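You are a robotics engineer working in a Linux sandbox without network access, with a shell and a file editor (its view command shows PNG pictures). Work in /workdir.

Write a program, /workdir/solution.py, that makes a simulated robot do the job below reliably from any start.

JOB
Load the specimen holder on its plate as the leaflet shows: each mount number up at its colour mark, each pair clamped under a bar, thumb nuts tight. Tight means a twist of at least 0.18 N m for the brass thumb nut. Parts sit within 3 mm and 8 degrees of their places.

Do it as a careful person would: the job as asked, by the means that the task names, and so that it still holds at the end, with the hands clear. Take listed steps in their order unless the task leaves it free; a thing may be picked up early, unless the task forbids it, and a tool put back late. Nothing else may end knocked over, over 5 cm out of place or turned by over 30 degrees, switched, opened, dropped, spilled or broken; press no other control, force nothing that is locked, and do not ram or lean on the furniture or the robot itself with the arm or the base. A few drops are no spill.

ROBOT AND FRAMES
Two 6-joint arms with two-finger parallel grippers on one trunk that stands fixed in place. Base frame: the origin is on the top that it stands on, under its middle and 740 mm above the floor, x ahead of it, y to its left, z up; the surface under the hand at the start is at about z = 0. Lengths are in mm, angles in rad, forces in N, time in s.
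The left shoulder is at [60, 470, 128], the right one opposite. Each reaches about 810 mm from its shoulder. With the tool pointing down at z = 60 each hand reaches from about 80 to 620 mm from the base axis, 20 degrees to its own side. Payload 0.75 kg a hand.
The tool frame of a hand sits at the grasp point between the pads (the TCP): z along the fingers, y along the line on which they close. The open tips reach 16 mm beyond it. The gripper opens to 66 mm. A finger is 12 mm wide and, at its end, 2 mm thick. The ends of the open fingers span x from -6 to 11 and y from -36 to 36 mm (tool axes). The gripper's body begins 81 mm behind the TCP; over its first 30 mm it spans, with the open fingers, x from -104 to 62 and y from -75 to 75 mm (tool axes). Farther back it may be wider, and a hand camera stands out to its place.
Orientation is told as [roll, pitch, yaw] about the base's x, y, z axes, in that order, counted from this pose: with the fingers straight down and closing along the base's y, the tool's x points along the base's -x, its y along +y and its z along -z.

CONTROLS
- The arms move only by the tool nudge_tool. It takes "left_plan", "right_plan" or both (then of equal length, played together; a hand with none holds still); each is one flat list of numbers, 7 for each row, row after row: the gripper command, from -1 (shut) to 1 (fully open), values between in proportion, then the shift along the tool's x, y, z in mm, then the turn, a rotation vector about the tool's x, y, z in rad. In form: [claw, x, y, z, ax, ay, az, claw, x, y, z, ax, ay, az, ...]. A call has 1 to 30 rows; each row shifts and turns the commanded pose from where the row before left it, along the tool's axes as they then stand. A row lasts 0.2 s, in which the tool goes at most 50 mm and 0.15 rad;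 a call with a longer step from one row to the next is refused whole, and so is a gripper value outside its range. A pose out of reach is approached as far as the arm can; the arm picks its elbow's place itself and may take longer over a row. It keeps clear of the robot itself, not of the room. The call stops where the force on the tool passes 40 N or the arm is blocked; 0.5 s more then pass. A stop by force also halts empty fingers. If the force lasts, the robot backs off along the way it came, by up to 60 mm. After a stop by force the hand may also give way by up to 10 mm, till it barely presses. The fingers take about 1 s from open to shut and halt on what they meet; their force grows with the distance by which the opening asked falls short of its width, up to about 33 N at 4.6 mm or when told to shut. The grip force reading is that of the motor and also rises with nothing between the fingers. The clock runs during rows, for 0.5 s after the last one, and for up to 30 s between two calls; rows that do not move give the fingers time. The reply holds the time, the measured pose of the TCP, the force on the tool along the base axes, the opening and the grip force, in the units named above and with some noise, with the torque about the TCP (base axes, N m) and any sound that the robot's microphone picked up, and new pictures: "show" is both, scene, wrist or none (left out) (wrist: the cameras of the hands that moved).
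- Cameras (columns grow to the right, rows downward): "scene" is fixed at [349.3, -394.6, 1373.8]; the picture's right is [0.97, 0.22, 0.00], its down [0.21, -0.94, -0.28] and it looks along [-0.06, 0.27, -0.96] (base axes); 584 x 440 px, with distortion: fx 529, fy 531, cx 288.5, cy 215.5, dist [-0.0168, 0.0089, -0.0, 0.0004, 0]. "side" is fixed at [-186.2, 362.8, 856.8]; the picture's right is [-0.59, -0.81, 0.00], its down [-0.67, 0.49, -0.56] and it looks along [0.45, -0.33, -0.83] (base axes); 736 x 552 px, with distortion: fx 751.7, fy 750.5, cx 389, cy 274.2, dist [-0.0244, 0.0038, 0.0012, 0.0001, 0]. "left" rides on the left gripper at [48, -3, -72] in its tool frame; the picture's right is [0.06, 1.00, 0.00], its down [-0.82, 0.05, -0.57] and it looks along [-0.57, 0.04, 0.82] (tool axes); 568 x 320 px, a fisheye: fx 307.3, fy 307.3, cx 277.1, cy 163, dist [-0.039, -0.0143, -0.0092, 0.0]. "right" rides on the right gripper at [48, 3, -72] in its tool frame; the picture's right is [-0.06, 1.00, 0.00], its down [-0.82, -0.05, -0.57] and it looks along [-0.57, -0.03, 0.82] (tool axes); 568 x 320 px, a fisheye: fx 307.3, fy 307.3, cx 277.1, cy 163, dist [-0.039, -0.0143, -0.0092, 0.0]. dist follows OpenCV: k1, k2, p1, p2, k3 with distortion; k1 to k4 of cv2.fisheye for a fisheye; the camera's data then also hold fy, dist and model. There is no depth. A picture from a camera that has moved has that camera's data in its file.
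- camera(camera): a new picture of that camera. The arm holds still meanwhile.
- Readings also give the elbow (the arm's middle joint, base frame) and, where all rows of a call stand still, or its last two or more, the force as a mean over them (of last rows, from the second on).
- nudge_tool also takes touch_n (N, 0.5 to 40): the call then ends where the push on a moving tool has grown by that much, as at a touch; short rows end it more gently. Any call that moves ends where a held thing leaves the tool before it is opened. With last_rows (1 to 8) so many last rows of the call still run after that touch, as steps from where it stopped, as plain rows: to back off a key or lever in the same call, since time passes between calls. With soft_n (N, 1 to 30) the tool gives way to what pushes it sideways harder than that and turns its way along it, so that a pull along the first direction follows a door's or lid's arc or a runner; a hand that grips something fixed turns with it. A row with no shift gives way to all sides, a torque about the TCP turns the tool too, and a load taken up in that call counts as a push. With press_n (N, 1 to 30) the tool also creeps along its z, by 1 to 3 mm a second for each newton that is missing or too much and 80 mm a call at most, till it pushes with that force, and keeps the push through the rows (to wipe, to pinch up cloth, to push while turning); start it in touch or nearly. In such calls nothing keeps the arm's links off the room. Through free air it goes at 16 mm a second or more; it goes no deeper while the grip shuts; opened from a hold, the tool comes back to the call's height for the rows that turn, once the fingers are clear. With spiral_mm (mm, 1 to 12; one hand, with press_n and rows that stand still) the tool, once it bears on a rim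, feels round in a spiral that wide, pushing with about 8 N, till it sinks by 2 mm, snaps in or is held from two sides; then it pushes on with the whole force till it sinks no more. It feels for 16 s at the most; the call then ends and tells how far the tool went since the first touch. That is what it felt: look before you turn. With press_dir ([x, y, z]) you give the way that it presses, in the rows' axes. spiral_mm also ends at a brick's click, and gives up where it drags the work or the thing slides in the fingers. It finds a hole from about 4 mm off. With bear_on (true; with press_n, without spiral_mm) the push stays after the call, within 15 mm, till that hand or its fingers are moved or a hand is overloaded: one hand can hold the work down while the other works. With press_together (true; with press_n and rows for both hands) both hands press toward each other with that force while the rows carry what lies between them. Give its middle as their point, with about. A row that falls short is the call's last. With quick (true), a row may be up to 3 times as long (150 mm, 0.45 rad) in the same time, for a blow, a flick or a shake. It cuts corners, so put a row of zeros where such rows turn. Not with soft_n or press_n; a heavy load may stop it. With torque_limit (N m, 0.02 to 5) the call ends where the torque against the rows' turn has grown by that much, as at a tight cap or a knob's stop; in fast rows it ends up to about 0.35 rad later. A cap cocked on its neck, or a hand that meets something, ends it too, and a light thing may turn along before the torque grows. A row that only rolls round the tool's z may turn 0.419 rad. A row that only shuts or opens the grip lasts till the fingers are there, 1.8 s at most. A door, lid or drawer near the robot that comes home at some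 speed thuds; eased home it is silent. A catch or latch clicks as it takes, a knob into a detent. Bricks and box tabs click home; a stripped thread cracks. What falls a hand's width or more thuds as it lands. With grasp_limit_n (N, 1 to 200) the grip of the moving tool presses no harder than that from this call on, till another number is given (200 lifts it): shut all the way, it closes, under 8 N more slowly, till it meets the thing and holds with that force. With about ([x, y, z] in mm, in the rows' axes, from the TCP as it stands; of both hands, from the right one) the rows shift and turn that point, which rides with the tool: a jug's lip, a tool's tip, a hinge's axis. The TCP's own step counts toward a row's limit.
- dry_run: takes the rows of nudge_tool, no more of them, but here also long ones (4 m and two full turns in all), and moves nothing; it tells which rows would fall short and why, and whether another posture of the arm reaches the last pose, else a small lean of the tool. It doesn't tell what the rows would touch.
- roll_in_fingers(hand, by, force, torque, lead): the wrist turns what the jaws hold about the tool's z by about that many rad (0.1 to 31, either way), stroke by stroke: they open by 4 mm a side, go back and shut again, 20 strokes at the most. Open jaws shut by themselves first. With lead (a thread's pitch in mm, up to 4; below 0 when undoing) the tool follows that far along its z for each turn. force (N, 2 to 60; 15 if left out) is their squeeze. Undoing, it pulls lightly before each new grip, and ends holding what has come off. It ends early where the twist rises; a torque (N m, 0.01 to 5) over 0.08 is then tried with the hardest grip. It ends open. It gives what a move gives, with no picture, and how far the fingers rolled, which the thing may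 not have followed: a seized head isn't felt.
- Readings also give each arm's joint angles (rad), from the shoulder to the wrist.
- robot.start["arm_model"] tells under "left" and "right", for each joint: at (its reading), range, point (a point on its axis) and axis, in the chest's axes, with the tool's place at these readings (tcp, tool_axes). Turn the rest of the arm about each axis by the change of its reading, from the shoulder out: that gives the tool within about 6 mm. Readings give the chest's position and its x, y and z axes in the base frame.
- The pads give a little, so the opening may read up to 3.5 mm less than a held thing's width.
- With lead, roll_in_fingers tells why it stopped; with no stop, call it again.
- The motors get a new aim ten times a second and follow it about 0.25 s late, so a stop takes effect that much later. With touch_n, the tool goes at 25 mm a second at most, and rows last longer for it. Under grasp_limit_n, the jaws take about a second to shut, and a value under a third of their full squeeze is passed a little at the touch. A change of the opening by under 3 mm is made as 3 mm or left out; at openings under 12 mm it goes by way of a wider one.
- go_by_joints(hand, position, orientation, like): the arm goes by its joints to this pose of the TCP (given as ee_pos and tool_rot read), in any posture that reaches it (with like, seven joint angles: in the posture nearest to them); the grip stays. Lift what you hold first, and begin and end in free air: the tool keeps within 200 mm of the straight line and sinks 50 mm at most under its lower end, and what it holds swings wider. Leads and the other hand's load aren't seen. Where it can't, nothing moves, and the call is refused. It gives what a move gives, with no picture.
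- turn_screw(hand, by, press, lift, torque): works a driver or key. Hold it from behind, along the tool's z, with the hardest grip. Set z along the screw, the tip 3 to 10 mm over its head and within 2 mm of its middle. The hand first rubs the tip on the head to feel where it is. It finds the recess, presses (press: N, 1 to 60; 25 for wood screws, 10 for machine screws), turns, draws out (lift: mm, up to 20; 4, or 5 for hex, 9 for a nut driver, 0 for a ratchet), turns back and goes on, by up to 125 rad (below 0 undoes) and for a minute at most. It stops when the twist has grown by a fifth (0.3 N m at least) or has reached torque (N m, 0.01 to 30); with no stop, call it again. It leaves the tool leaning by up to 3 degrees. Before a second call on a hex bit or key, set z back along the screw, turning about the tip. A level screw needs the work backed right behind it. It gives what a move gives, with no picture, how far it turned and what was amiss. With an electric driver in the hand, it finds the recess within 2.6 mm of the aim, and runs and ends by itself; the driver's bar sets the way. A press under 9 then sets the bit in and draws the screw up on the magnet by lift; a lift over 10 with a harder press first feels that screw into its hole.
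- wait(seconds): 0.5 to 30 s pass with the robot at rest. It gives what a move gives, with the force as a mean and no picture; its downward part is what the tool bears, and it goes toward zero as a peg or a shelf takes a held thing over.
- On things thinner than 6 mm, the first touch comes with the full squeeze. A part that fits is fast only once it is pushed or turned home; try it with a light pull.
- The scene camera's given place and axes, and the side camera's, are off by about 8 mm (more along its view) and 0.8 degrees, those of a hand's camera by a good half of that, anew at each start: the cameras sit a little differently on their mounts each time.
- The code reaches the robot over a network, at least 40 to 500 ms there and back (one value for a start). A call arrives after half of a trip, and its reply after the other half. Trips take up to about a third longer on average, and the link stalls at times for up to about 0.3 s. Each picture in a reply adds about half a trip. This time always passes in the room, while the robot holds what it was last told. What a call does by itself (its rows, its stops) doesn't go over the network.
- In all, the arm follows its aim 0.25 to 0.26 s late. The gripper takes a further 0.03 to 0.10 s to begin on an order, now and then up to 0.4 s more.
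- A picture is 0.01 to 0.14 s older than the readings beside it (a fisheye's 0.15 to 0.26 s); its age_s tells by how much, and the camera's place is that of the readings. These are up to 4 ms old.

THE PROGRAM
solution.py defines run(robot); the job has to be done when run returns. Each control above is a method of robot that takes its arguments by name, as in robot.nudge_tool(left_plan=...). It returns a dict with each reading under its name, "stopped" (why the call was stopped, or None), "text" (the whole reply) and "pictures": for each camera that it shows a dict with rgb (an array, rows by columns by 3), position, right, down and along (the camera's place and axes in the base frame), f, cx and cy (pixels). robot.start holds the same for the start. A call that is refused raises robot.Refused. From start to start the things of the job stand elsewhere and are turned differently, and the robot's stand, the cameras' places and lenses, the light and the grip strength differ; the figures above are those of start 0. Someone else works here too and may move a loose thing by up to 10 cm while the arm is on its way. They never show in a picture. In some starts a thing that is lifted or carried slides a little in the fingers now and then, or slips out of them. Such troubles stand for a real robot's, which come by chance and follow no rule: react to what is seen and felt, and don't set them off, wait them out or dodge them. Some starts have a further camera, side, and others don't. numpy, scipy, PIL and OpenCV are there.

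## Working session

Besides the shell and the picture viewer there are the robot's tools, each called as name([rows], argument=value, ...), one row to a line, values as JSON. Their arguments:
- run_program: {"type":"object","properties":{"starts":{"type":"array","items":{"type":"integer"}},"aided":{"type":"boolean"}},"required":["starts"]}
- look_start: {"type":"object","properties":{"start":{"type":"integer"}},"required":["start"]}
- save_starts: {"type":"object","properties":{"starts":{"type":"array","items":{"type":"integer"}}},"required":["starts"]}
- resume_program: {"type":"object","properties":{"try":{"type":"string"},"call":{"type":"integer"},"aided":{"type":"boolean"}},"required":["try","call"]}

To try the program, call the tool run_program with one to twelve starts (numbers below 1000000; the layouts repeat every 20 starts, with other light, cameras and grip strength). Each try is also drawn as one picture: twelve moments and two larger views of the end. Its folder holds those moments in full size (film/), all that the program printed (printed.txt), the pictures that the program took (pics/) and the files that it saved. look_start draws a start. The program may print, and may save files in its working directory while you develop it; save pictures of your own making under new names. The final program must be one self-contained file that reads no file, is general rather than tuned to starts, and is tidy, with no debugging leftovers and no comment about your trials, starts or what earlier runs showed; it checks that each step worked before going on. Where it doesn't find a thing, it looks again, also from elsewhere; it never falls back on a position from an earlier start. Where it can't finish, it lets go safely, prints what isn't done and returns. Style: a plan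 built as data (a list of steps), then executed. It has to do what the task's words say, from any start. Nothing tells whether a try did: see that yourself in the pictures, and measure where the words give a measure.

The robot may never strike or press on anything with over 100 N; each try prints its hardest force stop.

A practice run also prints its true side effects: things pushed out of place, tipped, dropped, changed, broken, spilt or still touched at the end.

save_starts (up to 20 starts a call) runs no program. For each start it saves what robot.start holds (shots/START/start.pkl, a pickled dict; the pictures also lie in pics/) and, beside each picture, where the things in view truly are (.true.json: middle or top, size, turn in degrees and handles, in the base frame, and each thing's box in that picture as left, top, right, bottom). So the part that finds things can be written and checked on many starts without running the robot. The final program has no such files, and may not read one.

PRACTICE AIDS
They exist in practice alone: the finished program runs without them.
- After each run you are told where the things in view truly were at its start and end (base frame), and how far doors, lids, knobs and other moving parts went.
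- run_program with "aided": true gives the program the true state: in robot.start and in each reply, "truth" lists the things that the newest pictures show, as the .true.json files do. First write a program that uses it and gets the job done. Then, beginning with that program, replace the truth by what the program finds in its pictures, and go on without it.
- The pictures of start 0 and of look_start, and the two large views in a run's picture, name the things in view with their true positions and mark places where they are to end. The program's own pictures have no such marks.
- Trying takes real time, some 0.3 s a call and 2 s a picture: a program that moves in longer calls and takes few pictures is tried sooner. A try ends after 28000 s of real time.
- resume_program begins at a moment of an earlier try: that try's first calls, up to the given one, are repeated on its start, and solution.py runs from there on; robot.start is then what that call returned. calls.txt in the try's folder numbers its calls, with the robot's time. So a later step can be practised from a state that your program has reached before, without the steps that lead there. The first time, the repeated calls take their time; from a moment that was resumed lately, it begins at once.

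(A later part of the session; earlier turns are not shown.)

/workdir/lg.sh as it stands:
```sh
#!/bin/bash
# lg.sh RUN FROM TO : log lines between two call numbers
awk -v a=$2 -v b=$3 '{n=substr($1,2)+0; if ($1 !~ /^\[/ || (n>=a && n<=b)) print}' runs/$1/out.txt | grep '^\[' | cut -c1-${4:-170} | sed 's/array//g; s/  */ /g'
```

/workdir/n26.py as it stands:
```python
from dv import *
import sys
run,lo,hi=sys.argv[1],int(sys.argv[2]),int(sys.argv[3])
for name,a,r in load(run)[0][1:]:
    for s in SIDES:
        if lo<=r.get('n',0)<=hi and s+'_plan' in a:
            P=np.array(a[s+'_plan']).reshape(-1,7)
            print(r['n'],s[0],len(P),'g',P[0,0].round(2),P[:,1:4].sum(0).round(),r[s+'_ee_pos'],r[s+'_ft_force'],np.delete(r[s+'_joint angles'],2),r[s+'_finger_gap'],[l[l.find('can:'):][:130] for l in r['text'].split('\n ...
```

run_program(starts=[5101,5103,5109,5110,5111,5112,5113,5114,5115,5116,5117,5118], aided=true)

```text
start 5101: the program ran to its end; ended at 1318 s after 912 calls; force stops 0; side effects: none; picture: runs/041_start5101/film.png
truly, at the start (base frame, mm): six-place holder disc middle [320.0, 260.0, 41.0], turned -90.0 degrees; red bolt section mount middle [301.0, -57.0, 23.0], turned -46.0 degrees; red bolt section mount middle [363.0, -214.0, 23.0], turned 38.0 degrees; mount clamp bar middle [265.0, 400.0, 25.0], turned -90.0 degrees; green bolt section mount middle [360.0, -135.0, 23.0], turned -90.0 degrees; green bolt section mount middle [251.0, -192.0, 23.0], turned 7.0 degrees; mount clamp bar middle [320.0, 400.0, 25.0], turned -90.0 degrees; black bolt section mount middle [366.0, -86.0, 23.0], turned -108.0 degrees; black bolt section mount middle [270.0, -135.0, 23.0], turned -90.0 degrees; mount clamp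 bar middle [375.0, 400.0, 25.0], turned -90.0 degrees; brass thumb nut middle [260.0, -265.0, 20.0], turned -90.0 degrees; brass thumb nut middle [337.0, -284.0, 20.0], turned -55.0 degrees; brass thumb nut middle [426.0, -271.0, 20.0], turned 126.0 degrees; orange cloth middle [279.0, -432.0, 22.0], its own corners [[346.0, -405.0, 17.0], [326.0, -517.0, 22.0], [333.0, -461.0, 52.0], [242.0, -346.0, 1.0]], 22% lying open
truly, at the end (base frame, mm): six-place holder disc middle [319.0, 65.0, 45.0], turned -91.0 degrees; red bolt section mount middle [281.0, 88.0, 38.0], turned -48.0 degrees; red bolt section mount middle [280.0, 44.0, 38.0], turned 66.0 degrees; mount clamp bar middle [281.0, 66.0, 54.0], turned -91.0 degrees; green bolt section mount middle [319.0, 21.0, 38.0], turned -75.0 degrees; green bolt section mount middle [358.0, 43.0, 38.0], turned 68.0 degrees; mount clamp bar middle [340.0, 99.0, 54.0], turned -31.0 degrees; black bolt section mount middle [359.0, 87.0, 38.0], turned -93.0 degrees; black bolt section mount middle [320.0, 110.0, 38.0], turned -15.0 degrees; mount clamp bar middle [338.0, 31.0, 54.0], turned 29.0 degrees; brass thumb nut middle [280.0, 66.0, 66.0], turned 105.0 degrees; brass thumb nut middle [338.0, 31.0, 66.0], turned 77.0 degrees; brass thumb nut middle [339.0, 99.0, 66.0], turned -27.0 degrees; orange cloth middle [279.0, -432.0, 22.0], its own corners [[346.0, -405.0, 17.0], [326.0, -517.0, 22.0], [333.0, -461.0, 52.0], [242.0, -346.0, 1.0]], 22% lying open; specimen holder work board middle [310.0, 65.0, 10.0], turned -90.0 degrees; loading plate middle [320.0, 65.0, 26.0], turned -90.0 degrees

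start 5103: the program ran to its end; ended at 1186 s after 770 calls; force stops 0; side effects: none; picture: runs/041_start5103/film.png
truly, at the start (base frame, mm): six-place holder disc middle [320.0, 160.0, 41.0], turned -90.0 degrees; red bolt section mount middle [264.0, -168.0, 23.0], turned -166.0 degrees; red bolt section mount middle [427.0, -307.0, 23.0], turned 118.0 degrees; mount clamp bar middle [265.0, 300.0, 25.0], turned -90.0 degrees; green bolt section mount middle [359.0, -206.0, 23.0], turned 12.0 degrees; green bolt section mount middle [305.0, -309.0, 23.0], turned -115.0 degrees; mount clamp bar middle [320.0, 300.0, 25.0], turned -90.0 degrees; black bolt section mount middle [366.0, -157.0, 23.0], turned -7.0 degrees; black bolt section mount middle [296.0, -226.0, 23.0], turned -77.0 degrees; mount clamp bar middle [375.0, 300.0, 25.0], turned -90.0 degrees; brass thumb nut middle [214.0, -372.0, 20.0], turned -61.0 degrees; brass thumb nut middle [336.0, -393.0, 20.0], turned 100.0 degrees; brass thumb nut middle [409.0, -448.0, 13.0], turned -2.0 degrees; loading plate middle [320.0, -35.0, 26.0], turned -90.0 degrees; specimen holder work board middle [310.0, -35.0, 10.0], turned -90.0 degrees; specimen holder leaflet middle [545.0, -35.0, 133.0], turned -90.0 degrees
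truly, at the end (base frame, mm): six-place holder disc middle [319.0, -35.0, 45.0], turned -91.0 degrees; red bolt section mount middle [281.0, -12.0, 38.0], turned -122.0 degrees; red bolt section mount middle [280.0, -58.0, 38.0], turned -139.0 degrees; mount clamp bar middle [280.0, -35.0, 54.0], turned -91.0 degrees; green bolt section mount middle [358.0, -58.0, 38.0], turned -20.0 degrees; green bolt section mount middle [318.0, -80.0, 38.0], turned -85.0 degrees; mount clamp bar middle [338.0, -69.0, 54.0], turned -151.0 degrees; black bolt section mount middle [359.0, -14.0, 38.0], turned 63.0 degrees; black bolt section mount middle [320.0, 9.0, 38.0], turned -125.0 degrees; mount clamp bar middle [339.0, -3.0, 54.0], turned -31.0 degrees; brass thumb nut middle [280.0, -35.0, 66.0], turned 114.0 degrees; brass thumb nut middle [338.0, -70.0, 66.0], turned -83.0 degrees; brass thumb nut middle [339.0, -2.0, 66.0], turned 138.0 degrees; orange cloth middle [279.0, -532.0, 22.0], its own corners [[346.0, -505.0, 17.0], [326.0, -617.0, 22.0], [333.0, -561.0, 52.0], [242.0, -446.0, 1.0]], 22% lying open; loading plate middle [320.0, -36.0, 26.0], turned -90.0 degrees; specimen holder work board middle [310.0, -35.0, 10.0], turned -90.0 degrees

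start 5109: the program ran to its end; ended at 1431 s after 796 calls; force stops 0; side effects: none; picture: runs/041_start5109/film.png
truly, at the start (base frame, mm): six-place holder disc middle [320.0, 160.0, 41.0], turned -90.0 degrees; red bolt section mount middle [270.0, -175.0, 23.0], turned -90.0 degrees; red bolt section mount middle [362.0, -282.0, 23.0], turned -177.0 degrees; mount clamp bar middle [265.0, 300.0, 25.0], turned -90.0 degrees; green bolt section mount middle [360.0, -235.0, 23.0], turned -90.0 degrees; green bolt section mount middle [267.0, -306.0, 23.0], turned -123.0 degrees; mount clamp bar middle [320.0, 300.0, 25.0], turned -90.0 degrees; black bolt section mount middle [387.0, -162.0, 23.0], turned 14.0 degrees; black bolt section mount middle [270.0, -235.0, 23.0], turned -90.0 degrees; mount clamp bar middle [375.0, 300.0, 25.0], turned -90.0 degrees; brass thumb nut middle [222.0, -403.0, 20.0], turned -176.0 degrees; brass thumb nut middle [305.0, -384.0, 20.0], turned -148.0 degrees; brass thumb nut middle [382.0, -335.0, 20.0], turned -55.0 degrees; orange cloth middle [279.0, -532.0, 22.0], its own corners [[346.0, -505.0, 17.0], [326.0, -617.0, 22.0], [333.0, -561.0, 52.0], [242.0, -446.0, 1.0]], 22% lying open
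truly, at the end (base frame, mm): six-place holder disc middle [320.0, -34.0, 45.0], turned -91.0 degrees; red bolt section mount middle [281.0, -11.0, 38.0], turned -46.0 degrees; red bolt section mount middle [281.0, -56.0, 38.0], turned -164.0 degrees; mount clamp bar middle [281.0, -34.0, 54.0], turned -91.0 degrees; green bolt section mount middle [320.0, -79.0, 38.0], turned -76.0 degrees; green bolt section mount middle [358.0, -58.0, 38.0], turned -154.0 degrees; mount clamp bar middle [339.0, -68.0, 54.0], turned -152.0 degrees; black bolt section mount middle [321.0, 11.0, 38.0], turned -49.0 degrees; black bolt section mount middle [359.0, -13.0, 38.0], turned -30.0 degrees; mount clamp bar middle [340.0, -1.0, 54.0], turned -31.0 degrees; brass thumb nut middle [339.0, -68.0, 66.0], turned -17.0 degrees; brass thumb nut middle [340.0, -1.0, 66.0], turned 18.0 degrees; brass thumb nut middle [281.0, -34.0, 66.0], turned 117.0 degrees; orange cloth middle [279.0, -532.0, 22.0], its own corners [[346.0, -505.0, 17.0], [326.0, -617.0, 22.0], [333.0, -561.0, 52.0], [242.0, -446.0, 1.0]], 22% lying open; loading plate middle [320.0, -35.0, 26.0], turned -90.0 degrees; specimen holder work board middle [310.0, -35.0, 10.0], turned -90.0 degrees

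start 5110: the program ran to its end; ended at 1275 s after 750 calls; force stops 0; side effects: none; picture: runs/041_start5110/film.png
truly, at the start (base frame, mm): six-place holder disc middle [320.0, 160.0, 41.0], turned -90.0 degrees; red bolt section mount middle [270.0, -175.0, 23.0], turned -90.0 degrees; red bolt section mount middle [390.0, -304.0, 23.0], turned -50.0 degrees; mount clamp bar middle [265.0, 300.0, 25.0], turned -90.0 degrees; green bolt section mount middle [396.0, -226.0, 23.0], turned -162.0 degrees; green bolt section mount middle [270.0, -295.0, 23.0], turned -90.0 degrees; mount clamp bar middle [320.0, 300.0, 25.0], turned -90.0 degrees; black bolt section mount middle [360.0, -175.0, 23.0], turned -90.0 degrees; black bolt section mount middle [270.0, -235.0, 23.0], turned -90.0 degrees; mount clamp bar middle [375.0, 300.0, 25.0], turned -90.0 degrees; brass thumb nut middle [260.0, -365.0, 20.0], turned -90.0 degrees; brass thumb nut middle [292.0, -408.0, 20.0], turned -10.0 degrees; brass thumb nut middle [406.0, -426.0, 20.0], turned 3.0 degrees; loading plate middle [320.0, -35.0, 26.0], turned -90.0 degrees; specimen holder work board middle [310.0, -35.0, 10.0], turned -90.0 degrees; specimen holder leaflet middle [545.0, -35.0, 133.0], turned -90.0 degrees
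truly, at the end (base frame, mm): six-place holder disc middle [319.0, -36.0, 45.0], turned -91.0 degrees; red bolt section mount middle [280.0, -57.0, 38.0], turned -90.0 degrees; red bolt section mount middle [281.0, -12.0, 38.0], turned 25.0 degrees; mount clamp bar middle [280.0, -35.0, 54.0], turned -90.0 degrees; green bolt section mount middle [358.0, -58.0, 38.0], turned -163.0 degrees; green bolt section mount middle [318.0, -81.0, 38.0], turned -60.0 degrees; mount clamp bar middle [338.0, -69.0, 54.0], turned -151.0 degrees; black bolt section mount middle [320.0, 9.0, 38.0], turned -136.0 degrees; black bolt section mount middle [358.0, -14.0, 38.0], turned -10.0 degrees; mount clamp bar middle [339.0, -3.0, 54.0], turned -30.0 degrees; brass thumb nut middle [280.0, -35.0, 66.0], turned 82.0 degrees; brass thumb nut middle [339.0, -2.0, 66.0], turned 71.0 degrees; brass thumb nut middle [338.0, -70.0, 66.0], turned 131.0 degrees; orange cloth middle [279.0, -532.0, 22.0], its own corners [[346.0, -505.0, 17.0], [326.0, -617.0, 22.0], [333.0, -561.0, 52.0], [242.0, -446.0, 1.0]], 22% lying open; loading plate middle [319.0, -36.0, 26.0], turned -90.0 degrees; specimen holder work board middle [310.0, -35.0, 10.0], turned -90.0 degrees
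bar over the red pair: the left arm was stopped (stopped in row 8 (left hand): the held thing left the tool; the commanded pose is now the measured one)
nut onto the stud over the green pair: the right arm was stopped (stopped in row 21 (right hand): the held thing left the tool; the commanded pose is now the measured one)

start 5111: the program ran to its end; ended at 1333 s after 768 calls; force stops 0; side effects: none; picture: runs/041_start5111/film.png
truly, at the start (base frame, mm): six-place holder disc middle [320.0, 160.0, 41.0], turned -90.0 degrees; red bolt section mount middle [251.0, -168.0, 23.0], turned -123.0 degrees; red bolt section mount middle [411.0, -308.0, 23.0], turned -153.0 degrees; mount clamp bar middle [265.0, 300.0, 25.0], turned -90.0 degrees; green bolt section mount middle [410.0, -252.0, 23.0], turned -29.0 degrees; green bolt section mount middle [270.0, -295.0, 23.0], turned -90.0 degrees; mount clamp bar middle [320.0, 300.0, 25.0], turned -90.0 degrees; black bolt section mount middle [376.0, -172.0, 23.0], turned -150.0 degrees; black bolt section mount middle [270.0, -235.0, 23.0], turned -90.0 degrees; mount clamp bar middle [375.0, 300.0, 25.0], turned -90.0 degrees; brass thumb nut middle [238.0, -386.0, 20.0], turned -134.0 degrees; brass thumb nut middle [320.0, -365.0, 20.0], turned -90.0 degrees; brass thumb nut middle [358.0, -340.0, 20.0], turned -2.0 degrees; loading plate middle [320.0, -35.0, 26.0], turned -90.0 degrees; specimen holder work board middle [310.0, -35.0, 10.0], turned -90.0 degrees; specimen holder leaflet middle [545.0, -35.0, 133.0], turned -90.0 degrees
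truly, at the end (base frame, mm): six-place holder disc middle [320.0, -35.0, 45.0], turned -91.0 degrees; red bolt section mount middle [281.0, -11.0, 38.0], turned -78.0 degrees; red bolt section mount middle [281.0, -56.0, 38.0], turned -125.0 degrees; mount clamp bar middle [281.0, -35.0, 54.0], turned -91.0 degrees; green bolt section mount middle [359.0, -58.0, 38.0], turned -106.0 degrees; green bolt section mount middle [320.0, -80.0, 38.0], turned -76.0 degrees; mount clamp bar middle [339.0, -69.0, 54.0], turned -151.0 degrees; black bolt section mount middle [360.0, -13.0, 38.0], turned -79.0 degrees; black bolt section mount middle [321.0, 10.0, 38.0], turned -136.0 degrees; mount clamp bar middle [340.0, -2.0, 54.0], turned -31.0 degrees; brass thumb nut middle [281.0, -34.0, 66.0], turned 43.0 degrees; brass thumb nut middle [340.0, -1.0, 66.0], turned 112.0 degrees; brass thumb nut middle [339.0, -69.0, 66.0], turned 155.0 degrees; orange cloth middle [279.0, -532.0, 22.0], its own corners [[346.0, -505.0, 17.0], [326.0, -617.0, 22.0], [333.0, -561.0, 52.0], [242.0, -446.0, 1.0]], 22% lying open; loading plate middle [320.0, -35.0, 26.0], turned -90.0 degrees; specimen holder work board middle [310.0, -35.0, 10.0], turned -90.0 degrees

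start 5112: the program ran to its end; ended at 1206 s after 744 calls; force stops 0; side effects: none; picture: runs/041_start5112/film.png
truly, at the start (base frame, mm): six-place holder disc middle [320.0, 160.0, 41.0], turned -90.0 degrees; red bolt section mount middle [270.0, -175.0, 23.0], turned -90.0 degrees; red bolt section mount middle [360.0, -295.0, 23.0], turned -90.0 degrees; mount clamp bar middle [265.0, 300.0, 25.0], turned -90.0 degrees; green bolt section mount middle [366.0, -248.0, 23.0], turned 156.0 degrees; green bolt section mount middle [262.0, -312.0, 23.0], turned -157.0 degrees; mount clamp bar middle [320.0, 300.0, 25.0], turned -90.0 degrees; black bolt section mount middle [398.0, -186.0, 23.0], turned 22.0 degrees; black bolt section mount middle [251.0, -228.0, 23.0], turned 129.0 degrees; mount clamp bar middle [375.0, 300.0, 25.0], turned -90.0 degrees; brass thumb nut middle [236.0, -379.0, 20.0], turned -60.0 degrees; brass thumb nut middle [344.0, -400.0, 20.0], turned -114.0 degrees; brass thumb nut middle [417.0, -399.0, 20.0], turned 34.0 degrees; loading plate middle [320.0, -35.0, 26.0], turned -90.0 degrees; specimen holder work board middle [310.0, -35.0, 10.0], turned -90.0 degrees; specimen holder leaflet middle [545.0, -35.0, 133.0], turned -90.0 degrees
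truly, at the end (base frame, mm): six-place holder disc middle [319.0, -35.0, 45.0], turned -91.0 degrees; red bolt section mount middle [280.0, -57.0, 38.0], turned -75.0 degrees; red bolt section mount middle [281.0, -12.0, 38.0], turned -16.0 degrees; mount clamp bar middle [280.0, -35.0, 54.0], turned -91.0 degrees; green bolt section mount middle [319.0, -80.0, 38.0], turned 110.0 degrees; green bolt section mount middle [358.0, -58.0, 38.0], turned 173.0 degrees; mount clamp bar middle [338.0, -69.0, 54.0], turned -151.0 degrees; black bolt section mount middle [320.0, 10.0, 38.0], turned 67.0 degrees; black bolt section mount middle [359.0, -13.0, 38.0], turned 68.0 degrees; mount clamp bar middle [340.0, -1.0, 54.0], turned -30.0 degrees; brass thumb nut middle [339.0, -2.0, 66.0], turned 113.0 degrees; brass thumb nut middle [338.0, -69.0, 66.0], turned 61.0 degrees; brass thumb nut middle [280.0, -35.0, 66.0], turned -129.0 degrees; orange cloth middle [279.0, -532.0, 22.0], its own corners [[346.0, -505.0, 17.0], [326.0, -617.0, 22.0], [333.0, -561.0, 52.0], [242.0, -446.0, 1.0]], 22% lying open; loading plate middle [320.0, -35.0, 26.0], turned -90.0 degrees; specimen holder work board middle [310.0, -35.0, 10.0], turned -90.0 degrees

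start 5113: the program ran to its end; ended at 1286 s after 727 calls; force stops 0; side effects: none; picture: runs/041_start5113/film.png
truly, at the start (base frame, mm): six-place holder disc middle [320.0, 210.0, 41.0], turned -90.0 degrees; red bolt section mount middle [302.0, -119.0, 23.0], turned 81.0 degrees; red bolt section mount middle [378.0, -258.0, 23.0], turned -139.0 degrees; mount clamp bar middle [265.0, 350.0, 25.0], turned -90.0 degrees; green bolt section mount middle [360.0, -185.0, 23.0], turned -90.0 degrees; green bolt section mount middle [270.0, -245.0, 23.0], turned -90.0 degrees; mount clamp bar middle [320.0, 350.0, 25.0], turned -90.0 degrees; black bolt section mount middle [360.0, -125.0, 23.0], turned -90.0 degrees; black bolt section mount middle [270.0, -185.0, 23.0], turned -90.0 degrees; mount clamp bar middle [375.0, 350.0, 25.0], turned -90.0 degrees; brass thumb nut middle [224.0, -300.0, 20.0], turned -180.0 degrees; brass thumb nut middle [345.0, -366.0, 20.0], turned -22.0 degrees; brass thumb nut middle [421.0, -320.0, 20.0], turned 139.0 degrees; loading plate middle [320.0, 15.0, 26.0], turned -90.0 degrees; specimen holder work board middle [310.0, 15.0, 10.0], turned -90.0 degrees; specimen holder leaflet middle [545.0, 15.0, 133.0], turned -90.0 degrees
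truly, at the end (base frame, mm): six-place holder disc middle [319.0, 15.0, 45.0], turned -91.0 degrees; red bolt section mount middle [280.0, -6.0, 38.0], turned 79.0 degrees; red bolt section mount middle [281.0, 38.0, 38.0], turned -66.0 degrees; mount clamp bar middle [281.0, 16.0, 54.0], turned -91.0 degrees; green bolt section mount middle [358.0, -8.0, 38.0], turned -120.0 degrees; green bolt section mount middle [319.0, -30.0, 38.0], turned -73.0 degrees; mount clamp bar middle [339.0, -19.0, 54.0], turned -151.0 degrees; black bolt section mount middle [359.0, 38.0, 38.0], turned -47.0 degrees; black bolt section mount middle [320.0, 61.0, 38.0], turned -180.0 degrees; mount clamp bar middle [339.0, 49.0, 54.0], turned -31.0 degrees; brass thumb nut middle [338.0, -19.0, 66.0], turned -21.0 degrees; brass thumb nut middle [339.0, 49.0, 66.0], turned 137.0 degrees; brass thumb nut middle [280.0, 16.0, 66.0], turned -26.0 degrees; orange cloth middle [279.0, -482.0, 22.0], its own corners [[346.0, -455.0, 17.0], [326.0, -567.0, 22.0], [333.0, -511.0, 52.0], [242.0, -396.0, 1.0]], 22% lying open; specimen holder work board middle [310.0, 15.0, 10.0], turned -90.0 degrees; loading plate middle [320.0, 15.0, 26.0], turned -90.0 degrees

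start 5114: the program ran to its end; ended at 1313 s after 737 calls; force stops 0; side effects: none; picture: runs/041_start5114/film.png
truly, at the start (base frame, mm): six-place holder disc middle [320.0, 160.0, 41.0], turned -90.0 degrees; red bolt section mount middle [270.0, -175.0, 23.0], turned -90.0 degrees; red bolt section mount middle [455.0, -301.0, 11.0], turned 29.0 degrees; mount clamp bar middle [265.0, 300.0, 25.0], turned -90.0 degrees; green bolt section mount middle [390.0, -226.0, 23.0], turned 6.0 degrees; green bolt section mount middle [298.0, -295.0, 23.0], turned 176.0 degrees; mount clamp bar middle [320.0, 300.0, 25.0], turned -90.0 degrees; black bolt section mount middle [360.0, -175.0, 23.0], turned -90.0 degrees; black bolt section mount middle [288.0, -235.0, 23.0], turned 151.0 degrees; mount clamp bar middle [375.0, 300.0, 25.0], turned -90.0 degrees; brass thumb nut middle [293.0, -406.0, 20.0], turned 0.0 degrees; brass thumb nut middle [320.0, -365.0, 20.0], turned -90.0 degrees; brass thumb nut middle [451.0, -425.0, 10.0], turned 93.0 degrees; orange cloth middle [279.0, -532.0, 22.0], its own corners [[346.0, -505.0, 17.0], [326.0, -617.0, 22.0], [333.0, -561.0, 52.0], [242.0, -446.0, 1.0]], 22% lying open; loading plate middle [320.0, -35.0, 26.0], turned -90.0 degrees; specimen holder work board middle [310.0, -35.0, 10.0], turned -90.0 degrees
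truly, at the end (base frame, mm): six-place holder disc middle [319.0, -35.0, 45.0], turned -91.0 degrees; red bolt section mount middle [281.0, -12.0, 38.0], turned -46.0 degrees; red bolt section mount middle [280.0, -57.0, 38.0], turned -106.0 degrees; mount clamp bar middle [339.0, -69.0, 54.0], turned -151.0 degrees; green bolt section mount middle [358.0, -58.0, 38.0], turned -39.0 degrees; green bolt section mount middle [319.0, -80.0, 38.0], turned -170.0 degrees; mount clamp bar middle [280.0, -35.0, 54.0], turned -90.0 degrees; black bolt section mount middle [358.0, -14.0, 38.0], turned -20.0 degrees; black bolt section mount middle [320.0, 10.0, 38.0], turned 106.0 degrees; mount clamp bar middle [339.0, -3.0, 54.0], turned -31.0 degrees; brass thumb nut middle [338.0, -69.0, 66.0], turned 178.0 degrees; brass thumb nut middle [280.0, -35.0, 66.0], turned 88.0 degrees; brass thumb nut middle [339.0, -2.0, 66.0], turned -64.0 degrees; orange cloth middle [279.0, -532.0, 22.0], its own corners [[346.0, -505.0, 17.0], [326.0, -617.0, 22.0], [333.0, -561.0, 52.0], [242.0, -446.0, 1.0]], 22% lying open; loading plate middle [320.0, -35.0, 26.0], turned -90.0 degrees; specimen holder work board middle [310.0, -35.0, 10.0], turned -90.0 degrees

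start 5115: the program ran to its end; ended at 1310 s after 858 calls; force stops 0; side effects: none; picture: runs/041_start5115/film.png
truly, at the start (base frame, mm): six-place holder disc middle [320.0, 160.0, 41.0], turned -90.0 degrees; red bolt section mount middle [274.0, -155.0, 23.0], turned -137.0 degrees; red bolt section mount middle [452.0, -320.0, 17.0], turned -116.0 degrees; mount clamp bar middle [265.0, 300.0, 25.0], turned -90.0 degrees; green bolt section mount middle [360.0, -235.0, 23.0], turned -90.0 degrees; green bolt section mount middle [301.0, -290.0, 23.0], turned -141.0 degrees; mount clamp bar middle [320.0, 300.0, 25.0], turned -90.0 degrees; black bolt section mount middle [364.0, -186.0, 23.0], turned -94.0 degrees; black bolt section mount middle [296.0, -229.0, 23.0], turned 134.0 degrees; mount clamp bar middle [375.0, 300.0, 25.0], turned -90.0 degrees; brass thumb nut middle [271.0, -383.0, 20.0], turned 97.0 degrees; brass thumb nut middle [320.0, -365.0, 20.0], turned -90.0 degrees; brass thumb nut middle [451.0, -434.0, 10.0], turned -88.0 degrees; loading plate middle [320.0, -35.0, 26.0], turned -90.0 degrees; specimen holder work board middle [310.0, -35.0, 10.0], turned -90.0 degrees; specimen holder leaflet middle [545.0, -35.0, 133.0], turned -90.0 degrees
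truly, at the end (base frame, mm): six-place holder disc middle [320.0, -34.0, 45.0], turned -91.0 degrees; red bolt section mount middle [282.0, -11.0, 38.0], turned -92.0 degrees; red bolt section mount middle [281.0, -56.0, 38.0], turned -46.0 degrees; mount clamp bar middle [281.0, -34.0, 54.0], turned -91.0 degrees; green bolt section mount middle [320.0, -79.0, 38.0], turned -76.0 degrees; green bolt section mount middle [359.0, -57.0, 38.0], turned -156.0 degrees; mount clamp bar middle [339.0, -68.0, 54.0], turned -150.0 degrees; black bolt section mount middle [360.0, -13.0, 38.0], turned -18.0 degrees; black bolt section mount middle [321.0, 11.0, 38.0], turned 82.0 degrees; mount clamp bar middle [340.0, -2.0, 54.0], turned -31.0 degrees; brass thumb nut middle [339.0, -69.0, 66.0], turned -102.0 degrees; brass thumb nut middle [281.0, -34.0, 66.0], turned 105.0 degrees; brass thumb nut middle [340.0, -1.0, 66.0], turned 107.0 degrees; orange cloth middle [279.0, -532.0, 22.0], its own corners [[346.0, -505.0, 17.0], [326.0, -617.0, 22.0], [333.0, -561.0, 52.0], [242.0, -446.0, 1.0]], 22% lying open; loading plate middle [321.0, -35.0, 26.0], turned -90.0 degrees; specimen holder work board middle [310.0, -35.0, 10.0], turned -90.0 degrees
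red mount 1 into its pocket: the right arm was stopped (stopped in row 5 (right hand): the held thing left the tool; the commanded pose is now the measured one)
bar over the red pair: the left arm was stopped (stopped in row 7 (left hand): the held thing left the tool; the commanded pose is now the measured one)
bar over the black pair: the left arm was stopped (stopped in row 8 (left hand): the held thing left the tool; the commanded pose is now the measured one)

start 5116: the program ran to its end; ended at 1443 s after 814 calls; force stops 0; side effects: none; picture: runs/041_start5116/film.png
truly, at the start (base frame, mm): six-place holder disc middle [320.0, 260.0, 41.0], turned -90.0 degrees; red bolt section mount middle [250.0, -75.0, 23.0], turned 22.0 degrees; red bolt section mount middle [453.0, -228.0, 17.0], turned 38.0 degrees; mount clamp bar middle [265.0, 400.0, 25.0], turned -90.0 degrees; green bolt section mount middle [362.0, -156.0, 23.0], turned -21.0 degrees; green bolt section mount middle [300.0, -217.0, 23.0], turned 163.0 degrees; mount clamp bar middle [320.0, 400.0, 25.0], turned -90.0 degrees; black bolt section mount middle [360.0, -75.0, 23.0], turned -90.0 degrees; black bolt section mount middle [270.0, -135.0, 23.0], turned -90.0 degrees; mount clamp bar middle [375.0, 400.0, 25.0], turned -90.0 degrees; brass thumb nut middle [242.0, -268.0, 20.0], turned -78.0 degrees; brass thumb nut middle [329.0, -314.0, 20.0], turned 37.0 degrees; brass thumb nut middle [442.0, -350.0, 13.0], turned -167.0 degrees; loading plate middle [320.0, 65.0, 26.0], turned -90.0 degrees; specimen holder work board middle [310.0, 65.0, 10.0], turned -90.0 degrees; specimen holder leaflet middle [545.0, 65.0, 133.0], turned -90.0 degrees
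truly, at the end (base frame, mm): six-place holder disc middle [319.0, 66.0, 45.0], turned -91.0 degrees; red bolt section mount middle [281.0, 88.0, 38.0], turned 22.0 degrees; red bolt section mount middle [281.0, 44.0, 38.0], turned 107.0 degrees; mount clamp bar middle [339.0, 32.0, 54.0], turned 29.0 degrees; green bolt section mount middle [359.0, 43.0, 38.0], turned 9.0 degrees; green bolt section mount middle [319.0, 21.0, 38.0], turned 179.0 degrees; mount clamp bar middle [339.0, 99.0, 54.0], turned -30.0 degrees; black bolt section mount middle [359.0, 88.0, 38.0], turned -78.0 degrees; black bolt section mount middle [320.0, 110.0, 38.0], turned -15.0 degrees; mount clamp bar middle [281.0, 66.0, 54.0], turned -90.0 degrees; brass thumb nut middle [280.0, 66.0, 66.0], turned 125.0 degrees; brass thumb nut middle [338.0, 31.0, 66.0], turned -103.0 degrees; brass thumb nut middle [339.0, 99.0, 66.0], turned -26.0 degrees; orange cloth middle [279.0, -432.0, 22.0], its own corners [[346.0, -405.0, 17.0], [326.0, -517.0, 22.0], [333.0, -461.0, 52.0], [242.0, -346.0, 1.0]], 22% lying open; specimen holder work board middle [310.0, 65.0, 10.0], turned -90.0 degrees; loading plate middle [320.0, 65.0, 26.0], turned -90.0 degrees

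start 5117: the program ran to its end; ended at 1416 s after 837 calls; force stops 0; side effects: none; picture: runs/041_start5117/film.png
truly, at the start (base frame, mm): six-place holder disc middle [320.0, 160.0, 41.0], turned -90.0 degrees; red bolt section mount middle [270.0, -175.0, 23.0], turned -90.0 degrees; red bolt section mount middle [433.0, -297.0, 23.0], turned -76.0 degrees; mount clamp bar middle [265.0, 300.0, 25.0], turned -90.0 degrees; green bolt section mount middle [405.0, -236.0, 23.0], turned 118.0 degrees; green bolt section mount middle [246.0, -302.0, 23.0], turned -40.0 degrees; mount clamp bar middle [320.0, 300.0, 25.0], turned -90.0 degrees; black bolt section mount middle [391.0, -160.0, 23.0], turned -156.0 degrees; black bolt section mount middle [270.0, -235.0, 23.0], turned -90.0 degrees; mount clamp bar middle [375.0, 300.0, 25.0], turned -90.0 degrees; brass thumb nut middle [207.0, -356.0, 20.0], turned 26.0 degrees; brass thumb nut middle [315.0, -375.0, 20.0], turned 141.0 degrees; brass thumb nut middle [378.0, -325.0, 20.0], turned -107.0 degrees; loading plate middle [320.0, -35.0, 26.0], turned -90.0 degrees; specimen holder work board middle [310.0, -35.0, 10.0], turned -90.0 degrees; specimen holder leaflet middle [545.0, -35.0, 133.0], turned -90.0 degrees
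truly, at the end (base frame, mm): six-place holder disc middle [319.0, -35.0, 45.0], turned -91.0 degrees; red bolt section mount middle [280.0, -12.0, 38.0], turned -32.0 degrees; red bolt section mount middle [280.0, -57.0, 38.0], turned -33.0 degrees; mount clamp bar middle [280.0, -34.0, 54.0], turned -90.0 degrees; green bolt section mount middle [358.0, -58.0, 38.0], turned 60.0 degrees; green bolt section mount middle [319.0, -80.0, 38.0], turned -26.0 degrees; mount clamp bar middle [339.0, -69.0, 54.0], turned -150.0 degrees; black bolt section mount middle [320.0, 10.0, 38.0], turned -99.0 degrees; black bolt section mount middle [358.0, -13.0, 38.0], turned -136.0 degrees; mount clamp bar middle [339.0, -2.0, 54.0], turned -31.0 degrees; brass thumb nut middle [338.0, -69.0, 66.0], turned -127.0 degrees; brass thumb nut middle [339.0, -2.0, 66.0], turned -35.0 degrees; brass thumb nut middle [280.0, -35.0, 66.0], turned 82.0 degrees; orange cloth middle [279.0, -532.0, 22.0], its own corners [[346.0, -505.0, 17.0], [326.0, -617.0, 22.0], [333.0, -561.0, 52.0], [242.0, -446.0, 1.0]], 22% lying open; loading plate middle [320.0, -35.0, 26.0], turned -90.0 degrees; specimen holder work board middle [310.0, -35.0, 10.0], turned -90.0 degrees

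start 5118: the program ran to its end; ended at 1198 s after 779 calls; force stops 0; side effects: none; picture: runs/041_start5118/film.png
truly, at the start (base frame, mm): six-place holder disc middle [320.0, 160.0, 41.0], turned -90.0 degrees; red bolt section mount middle [283.0, -157.0, 23.0], turned -124.0 degrees; red bolt section mount middle [411.0, -278.0, 23.0], turned -155.0 degrees; mount clamp bar middle [265.0, 300.0, 25.0], turned -90.0 degrees; green bolt section mount middle [360.0, -235.0, 23.0], turned -90.0 degrees; green bolt section mount middle [265.0, -323.0, 23.0], turned 129.0 degrees; mount clamp bar middle [320.0, 300.0, 25.0], turned -90.0 degrees; black bolt section mount middle [393.0, -186.0, 23.0], turned 13.0 degrees; black bolt section mount middle [270.0, -235.0, 23.0], turned -90.0 degrees; mount clamp bar middle [375.0, 300.0, 25.0], turned -90.0 degrees; brass thumb nut middle [299.0, -409.0, 20.0], turned 17.0 degrees; brass thumb nut middle [326.0, -342.0, 20.0], turned 169.0 degrees; brass thumb nut middle [425.0, -339.0, 20.0], turned -47.0 degrees; loading plate middle [320.0, -35.0, 26.0], turned -90.0 degrees; specimen holder work board middle [310.0, -35.0, 10.0], turned -90.0 degrees; specimen holder leaflet middle [545.0, -35.0, 133.0], turned -90.0 degrees
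truly, at the end (base frame, mm): six-place holder disc middle [320.0, -35.0, 45.0], turned -91.0 degrees; red bolt section mount middle [281.0, -12.0, 38.0], turned -80.0 degrees; red bolt section mount middle [280.0, -57.0, 38.0], turned -157.0 degrees; mount clamp bar middle [281.0, -34.0, 54.0], turned -92.0 degrees; green bolt section mount middle [319.0, -81.0, 38.0], turned -74.0 degrees; green bolt section mount middle [358.0, -58.0, 38.0], turned 115.0 degrees; mount clamp bar middle [339.0, -69.0, 54.0], turned -151.0 degrees; black bolt section mount middle [320.0, 9.0, 38.0], turned -61.0 degrees; black bolt section mount middle [358.0, -13.0, 38.0], turned -153.0 degrees; mount clamp bar middle [339.0, -2.0, 54.0], turned -29.0 degrees; brass thumb nut middle [340.0, -2.0, 66.0], turned 139.0 degrees; brass thumb nut middle [281.0, -35.0, 66.0], turned -16.0 degrees; brass thumb nut middle [339.0, -69.0, 66.0], turned 114.0 degrees; orange cloth middle [279.0, -532.0, 22.0], its own corners [[346.0, -505.0, 17.0], [326.0, -617.0, 22.0], [333.0, -561.0, 52.0], [242.0, -446.0, 1.0]], 22% lying open; loading plate middle [320.0, -35.0, 26.0], turned -90.0 degrees; specimen holder work board middle [310.0, -35.0, 10.0], turned -90.0 degrees
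nut onto the stud over the black pair: something is in the way at its seat
```

```bash
cd /workdir; cat tq.py | head -30; python tq.py 041 | cut -c1-200; n=$(grep -m1 "TROUBLE" runs/041_start5118/out.txt | sed 's/^\[\([0-9]*\).*/\1/'); ./lg.sh 041_start5118 $((n-10)) $((n+12)) 200 | grep -v "crossed" | head -40; ls runs/041_start5118
```

```text
from u1 import *
import sys,re
def curves(d):
    log=pickle.load(open(d+'/log.pkl','rb')); L=open(d+'/out.txt').read().split('\n')
    steps=[(int(l[1:].split()[0]),l) for l in L if 'STEP' in l or 'END' in l]
    y0={1:65,16:65,13:15}.get(int(d.split('start')[-1])%20,-35)
    for (a,l),(b,_) in zip(steps,steps[1:]):
        if 'nut tight' not in l: continue
        c=l.split()[-2]; p=STUDS[c][:2]+(320,y0); rows=[]
        for name,kw,r in log[1:]:
            if name=='nudge_tool' and a<r.get('n',0)<=b:
                side=[k for k in kw if k.endswith('_plan')][0][:-5]
                t=[t for t in r.get('truth',[]) if 'nut' in t['name'] and np.linalg.norm(np.array(t['centre'][:2])-p)<6]
                ro,pi,ya=r[side+'_tool_rot']; z=(rot(Z*ya)@rot(Y*pi)@rot(X*ro)@DOWN)[:,2]
                if t and kw[side+'_plan'][0]==-1: rows.append((t[0]['yaw'],-z@r[side+'_torque'],r[side+'_grasp_force']))
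        rows=np.array(rows); ang=-np.unwrap(rows[:,0]*DEG)/DEG
        yield c,ang-ang[-1],rows[:,1],rows[:,2]
if __name__=='__main__':
    im=np.full((1000,1200,3),255,np.uint8); i=0
    for d in sorted(glob.glob('runs/%s_start*'%sys.argv[1])):
        for c,ang,tw,g in curves(d):
            if i>=30: break
            x0,y0=(i%6)*200,(i//6)*200; i+=1
            P=lambda a,t:(int(x0+190+a*3.5),int(y0+180-t*400))
            for t in (0,.1,.2,.3): cv2.line(im,P(-52,t),P(0,t),(200,200,200))
            for a in range(-50,1,10): cv2.line(im,P(a,0),P(a,.35),(225,225,225))
            for a,t in zip(ang,tw):
                if a>-52: cv2.circle(im,P(a,t),2,(200,0,0),-1)
            cv2.putText(im,'%s %s %.0fN'%(d.split('start')[1],c,np.median(g)),(x0+5,y0+15),0,.45,(0,0,0))
    cv2.imwrite('v/m.png',im)
[597 938] loose [ 0.14 -0. -0.23] [ 0.17 0.22 -0.15] ('true-hold', ([-1.04, -0.49, -0.09]), 1)
[597 938] held [0.94, 0.87] [ 0.05 -0. -0.08] [ 0.12 0.12 -0.1 ] at [ 1.61 0.03 13.65]
[597 938] look right 87 0.92 [-0.73 -0.05 0.29] [-0.03 -0.13 -0.06]
[598 942] lower 15 [-23.57 -36.72 10.56] [-0.86 0.76 0.22] [-2.9, -5.1, -1.3]
[599 945] lower 12.5 [-20.02 -31.86 12.9 ] [ 0.41 -0.56 -0.31] [2.8, 4.2, -0.9]
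[600 948] lower 10.5 [-22.34 -34.7 7.36] [-0.43 0.61 0.13] [1.0, 1.2, 0.6]
[601 952] lower 9.5 [-19.87 -30.9 9.68] [ 0.37 -0.45 0.08] [0.6, 1.1, -2.3]
[602 955] lower 9 [-21.82 -33.97 17.59] [ 0.02 -0.15 -0.08] [-3.3, -4.0, -1.4]
[602 955] TROUBLE something is in the way at its seat None
[607 972] loose [-0.07 -0.17 0.2 ] [-0.36 -0.52 0.29] ('true-hold', ([ 1.05, -0.46, 0.44]), 2)
[607 972] held [0.91, 0.85] [ 0.04 -0.14 -0.01] [-0.28 0.09 0.24] at [ 1.65 -0.12 13.64]
[607 972] look right 81 1.0 [-0.34 -0.76 -0.77] [ 0.27 -0.21 0.08]
[608 975] lower 8 [ 1.25 -0.79 6.56] [-0. -0.25 -0.01] [0.1, -0.2, 0.6]
[609 976] lower 3 [0.07 0.76 3.26] [ 0.23 -0.11 -0.25] [0.1, -0.3, 0.3]
[610 977] lower -1.5 [0.13 1.3 0.57] [ 0.29 -0.21 0.2 ] [0.6, -1.5, 4.6]
[610 977] set down [-110.87 21.3 20.07] 0 ('true', ([-111., 21., 20.]), 20.0, 0)
[613 980] look right 106 0.99 [-0.09 -0.27 -0.6 ] [ 0.09 -0.13 0. ]
[613 980] STEP nut onto the stud over the black pair
[613 980] MARK
[613 980] choose left [-110.78 20.93 19.55] 0 hand 0 lean 0 False
calls.txt
film
film.png
log.pkl
looks.pkl
out.txt
pics
printed.txt
snaps.pkl
solution.py
```

```bash
cd /workdir && n=$(grep "STEP nut onto the stud over the black" runs/041_start5118/out.txt | head -1 | sed 's/^\[\([0-9]*\).*/\1/'); ./lg.sh 041_start5118 $n 598 200 | head -50; python n26.py 041_start5118 584 604 | cut -c1-200
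```

```text
[561 872] look right 91 0.96 [ 0.4 -0.29 -0.87] [0.2 0.19 0.04]
[561 872] host 175 0.92 [ 0.6 -1.31 0.82] [-0.07 0.12 -0.69]
[561 872] sits nut 66 0.84 [ 0.53 -0. 0.36] [-0.67 0.49 -0.05] ('true', ([ 19., -34., 66.]), 114.0, 0)
[561 872] STEP nut onto the stud over the black pair
[561 872] MARK
[561 872] choose right [ -20.29 -374.27 19.48] 0 hand 0 lean 0 False
[563 884] crossed 351 92 [-1.6 1.87 -0.6 ]
[564 884] look right 38 1.0 [ 0.16 0.13 -0.44] [ 0.02 0.01 -0.11]
[564 884] pick nut brass [ -20.22 -373.87 19.56] 0.81 change [0.07 0.41 0.08] [ 0. -0. 1.35] ('true', ([ -21., -374., 20.]), 17.0, 0)
[566 887] at [-0.63 0.11 -0.16]
[567 888] gripped 24.8 26.7
[569 901] crossed 416 116 [ 0.53 -1.85 -12.72]
[570 901] loose [ 0.66 -0.02 -1.08] [-0.2 -1.77 -0.01] ('true-hold', ([ 0.16, -0.23, -1.5 ]), 1)
[570 901] held [0.89, 0.85] [ 0.3 -0.05 -0.27] [-0.27 0.05 -0. ] at [ 0.98 -0.05 12.47]
[570 901] look right 99 0.92 [-0.35 -0.38 -0.12] [ 0.17 -0.05 -0.18]
[570 901] host 147 0.96 [ 0.93 -1.3 0.71] [-0.02 0.02 -0.7 ]
[571 902] lower 15 [ 1.33 -0.16 19.33] [ 0.56 -0.23 -0.55] [4.1, 7.5, -1.1]
[572 904] lower 12.5 [ 1.25 -0.63 14.28] [ 0.24 0.01 -0.03] [-0.2, -1.4, 0.6]
[573 905] lower 10.5 [-0.28 0.17 9.84] [-0.29 -0.09 -0.02] [-0.2, 0.9, 1.2]
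[574 906] lower 4.5 [-0.56 -0.27 4.25] [0. 0.18 0.09] [3.2, 4.1, 2.6]
[575 910] first 4.251662546025088 [ 0.1 -1.02 4.05] [-0.1, -1.1, -5.1] 0.04756013165169889 ('true', ([20., 33., 72.]), -114.0, 0)
[578 917] crossed 8 50 [-1.81 2.85 2.1 ]
[579 917] loose [0.08 0.13 0.99] [ 0.3 10.58 -0.11] ('true-hold', ([ 0.01, -0.06, 0.6 ]), 11)
[579 917] held [0.72, 0.86] [0.08 0.13 0.99] [ 0.3 10.58 -0.11] at [ 1.06 0.07 13.46]
[579 917] look right 80 0.65 [-2.1 0.65 0.48] [-0.04 -0.38 0.01]
[579 917] host 48 0.31 [ 0.79 0.26 -0.07] [-0.15 -0.03 0.58]
[585 923] loose [ 0.42 -0.07 0.4 ] [ 0.47 10.17 -0.38] ('true-hold', ([-0.23, 0.16, 0.11]), 10)
[585 923] held [0.81, 0.88] [ 0.42 -0.07 0.4 ] [ 0.47 10.17 -0.38] at [ 1.49 0. 13.86]
[585 923] look right 96 0.83 [-0.09 -1.4 -0.2 ] [ 0.19 0. -0.28]
[585 923] host 119 0.94 [ 1.03 -0.81 0.76] [0.07 0. 0.19]
[591 930] loose [ 0.3 0.02 -0.5 ] [ 0.22 0.2 -0.19] ('true-hold', ([-0.49, -0.6 , 0.46]), 1)
[591 930] held [0.9, 0.84] [ 0.06 0.03 -0.13] [ 0.19 -0.07 -0.16] at [ 1.55 0.03 13.72]
[591 930] look right 88 0.94 [-0.38 -0.27 0.03] [-0. -0.14 -0.11]
[591 930] host 103 0.91 [ 0.83 -0.81 0.64] [ 0.04 -0.05 0.35]
[597 938] loose [ 0.14 -0. -0.23] [ 0.17 0.22 -0.15] ('true-hold', ([-1.04, -0.49, -0.09]), 1)
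[597 938] held [0.94, 0.87] [ 0.05 -0. -0.08] [ 0.12 0.12 -0.1 ] at [ 1.61 0.03 13.65]
[597 938] look right 87 0.92 [-0.73 -0.05 0.29] [-0.03 -0.13 -0.06]
[598 942] lower 15 [-23.57 -36.72 10.56] [-0.86 0.76 0.22] [-2.9, -5.1, -1.3]
584 r 3 g -1.0 [ 4. -1.  1.] [338.1, -9.9, 101.4] [-4.3, -5.2, -1.4] [ 1.01  0.97  0.44  0.04  1.93 -2.88] 24.8 [] 
586 r 4 g -1.0 [-31.   9.   9.] [321.7, -36.9, 101.5] [0.5, 1.3, 1.0] [ 1.    0.98  0.45  0.07  2.09 -2.89] 24.8 [] 
587 r 3 g -1.0 [ -5.   0. -16.] [322.7, -38.0, 104.5] [3.6, 4.1, -0.1] [ 1.    0.97  0.46  0.07  2.08 -2.88] 24.8 [] 
588 r 3 g -1.0 [ 6. -1. 15.] [322.1, -36.8, 101.6] [-3.8, -5.5, -2.2] [ 1.    0.99  0.43  0.07  2.1  -2.88] 24.8 [] 
589 r 3 g -1.0 [ -6.   1. -13.] [323.0, -36.9, 102.4] [4.3, 8.7, -0.6] [ 1.    0.98  0.45  0.07  2.08 -2.88] 24.8 [] 
590 r 8 g -1.0 [0. 0. 5.] [321.8, -39.0, 100.5] [5.3, 5.8, 0.3] [ 1.    0.97  0.48  0.07  2.07 -2.88] 24.8 [] 
592 r 3 g -1.0 [ 6. -3.  8.] [323.6, -35.0, 101.3] [-1.3, -1.4, -0.3] [ 1.    0.99  0.43  0.07  2.09 -2.88] 24.8 [] 
593 r 3 g -1.0 [-8.  1. -9.] [321.1, -38.4, 99.4] [4.3, 6.8, -0.6] [ 1.    0.97  0.47  0.07  2.08 -2.89] 24.8 [] 
594 r 3 g -1.0 [6. 0. 6.] [322.9, -35.8, 104.7] [-3.1, -5.2, -0.8] [ 1.    0.99  0.42  0.07  2.1  -2.88] 24.8 [] 
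595 r 3 g -1.0 [-3. -0.  3.] [320.8, -38.9, 97.7] [0.2, -0.5, -0.8] [ 1.    0.98  0.47  0.07  2.08 -2.89] 24.8 [] 
596 r 8 g -1.0 [ -2.   0. -16.] [323.6, -34.8, 105.2] [0.3, 1.3, -3.0] [ 1.    0.98  0.44  0.07  2.08 -2.88] 24.8 [] 
598 r 13 g -1.0 [ 4. -0. 26.] [320.7, -39.1, 94.1] [-2.9, -5.1, -1.3] [ 1.    0.99  0.46  0.07  2.09 -2.89] 24.8 [] 
599 r 15 g -1.0 [ -1.  -1. -17.] [323.9, -34.6, 96.4] [2.8, 4.2, -0.9] [ 1.    0.99  0.45  0.06  2.07 -2.88] 24.8 [] 
600 r 13 g -1.0 [ 3.  2. 19.] [321.9, -37.2, 90.9] [1.0, 1.2, 0.6] [ 1.    0.99  0.47  0.07  2.07 -2.89] 24.8 [] 
601 r 14 g -1.0 [ -2.  -2. -16.] [324.1, -33.6, 93.2] [0.6, 1.1, -2.3] [ 1.    1.01  0.43  0.06  2.08 -2.88] 24.8 [] 
602 r 13 g -1.0 [-1.  2.  5.] [322.2, -36.6, 101.1] [-3.3, -4.0, -1.4] [ 1.    0.99  0.44  0.06  2.09 -2.88] 24.8 [] 
603 r 2 g -1.0 [0. 0. 0.] [322.3, -36.6, 101.2] [-2.4, -5.4, -0.8] [ 1.    0.99  0.44  0.06  2.09 -2.88] 24.8 [] 
604 r 8 g -1.0 [-24.   5. -34.] [318.2, -45.5, 129.1] [3.3, 5.6, 0.5] [ 1.    0.94  0.45  0.07  2.14 -2.88] 24.8 [] 
```

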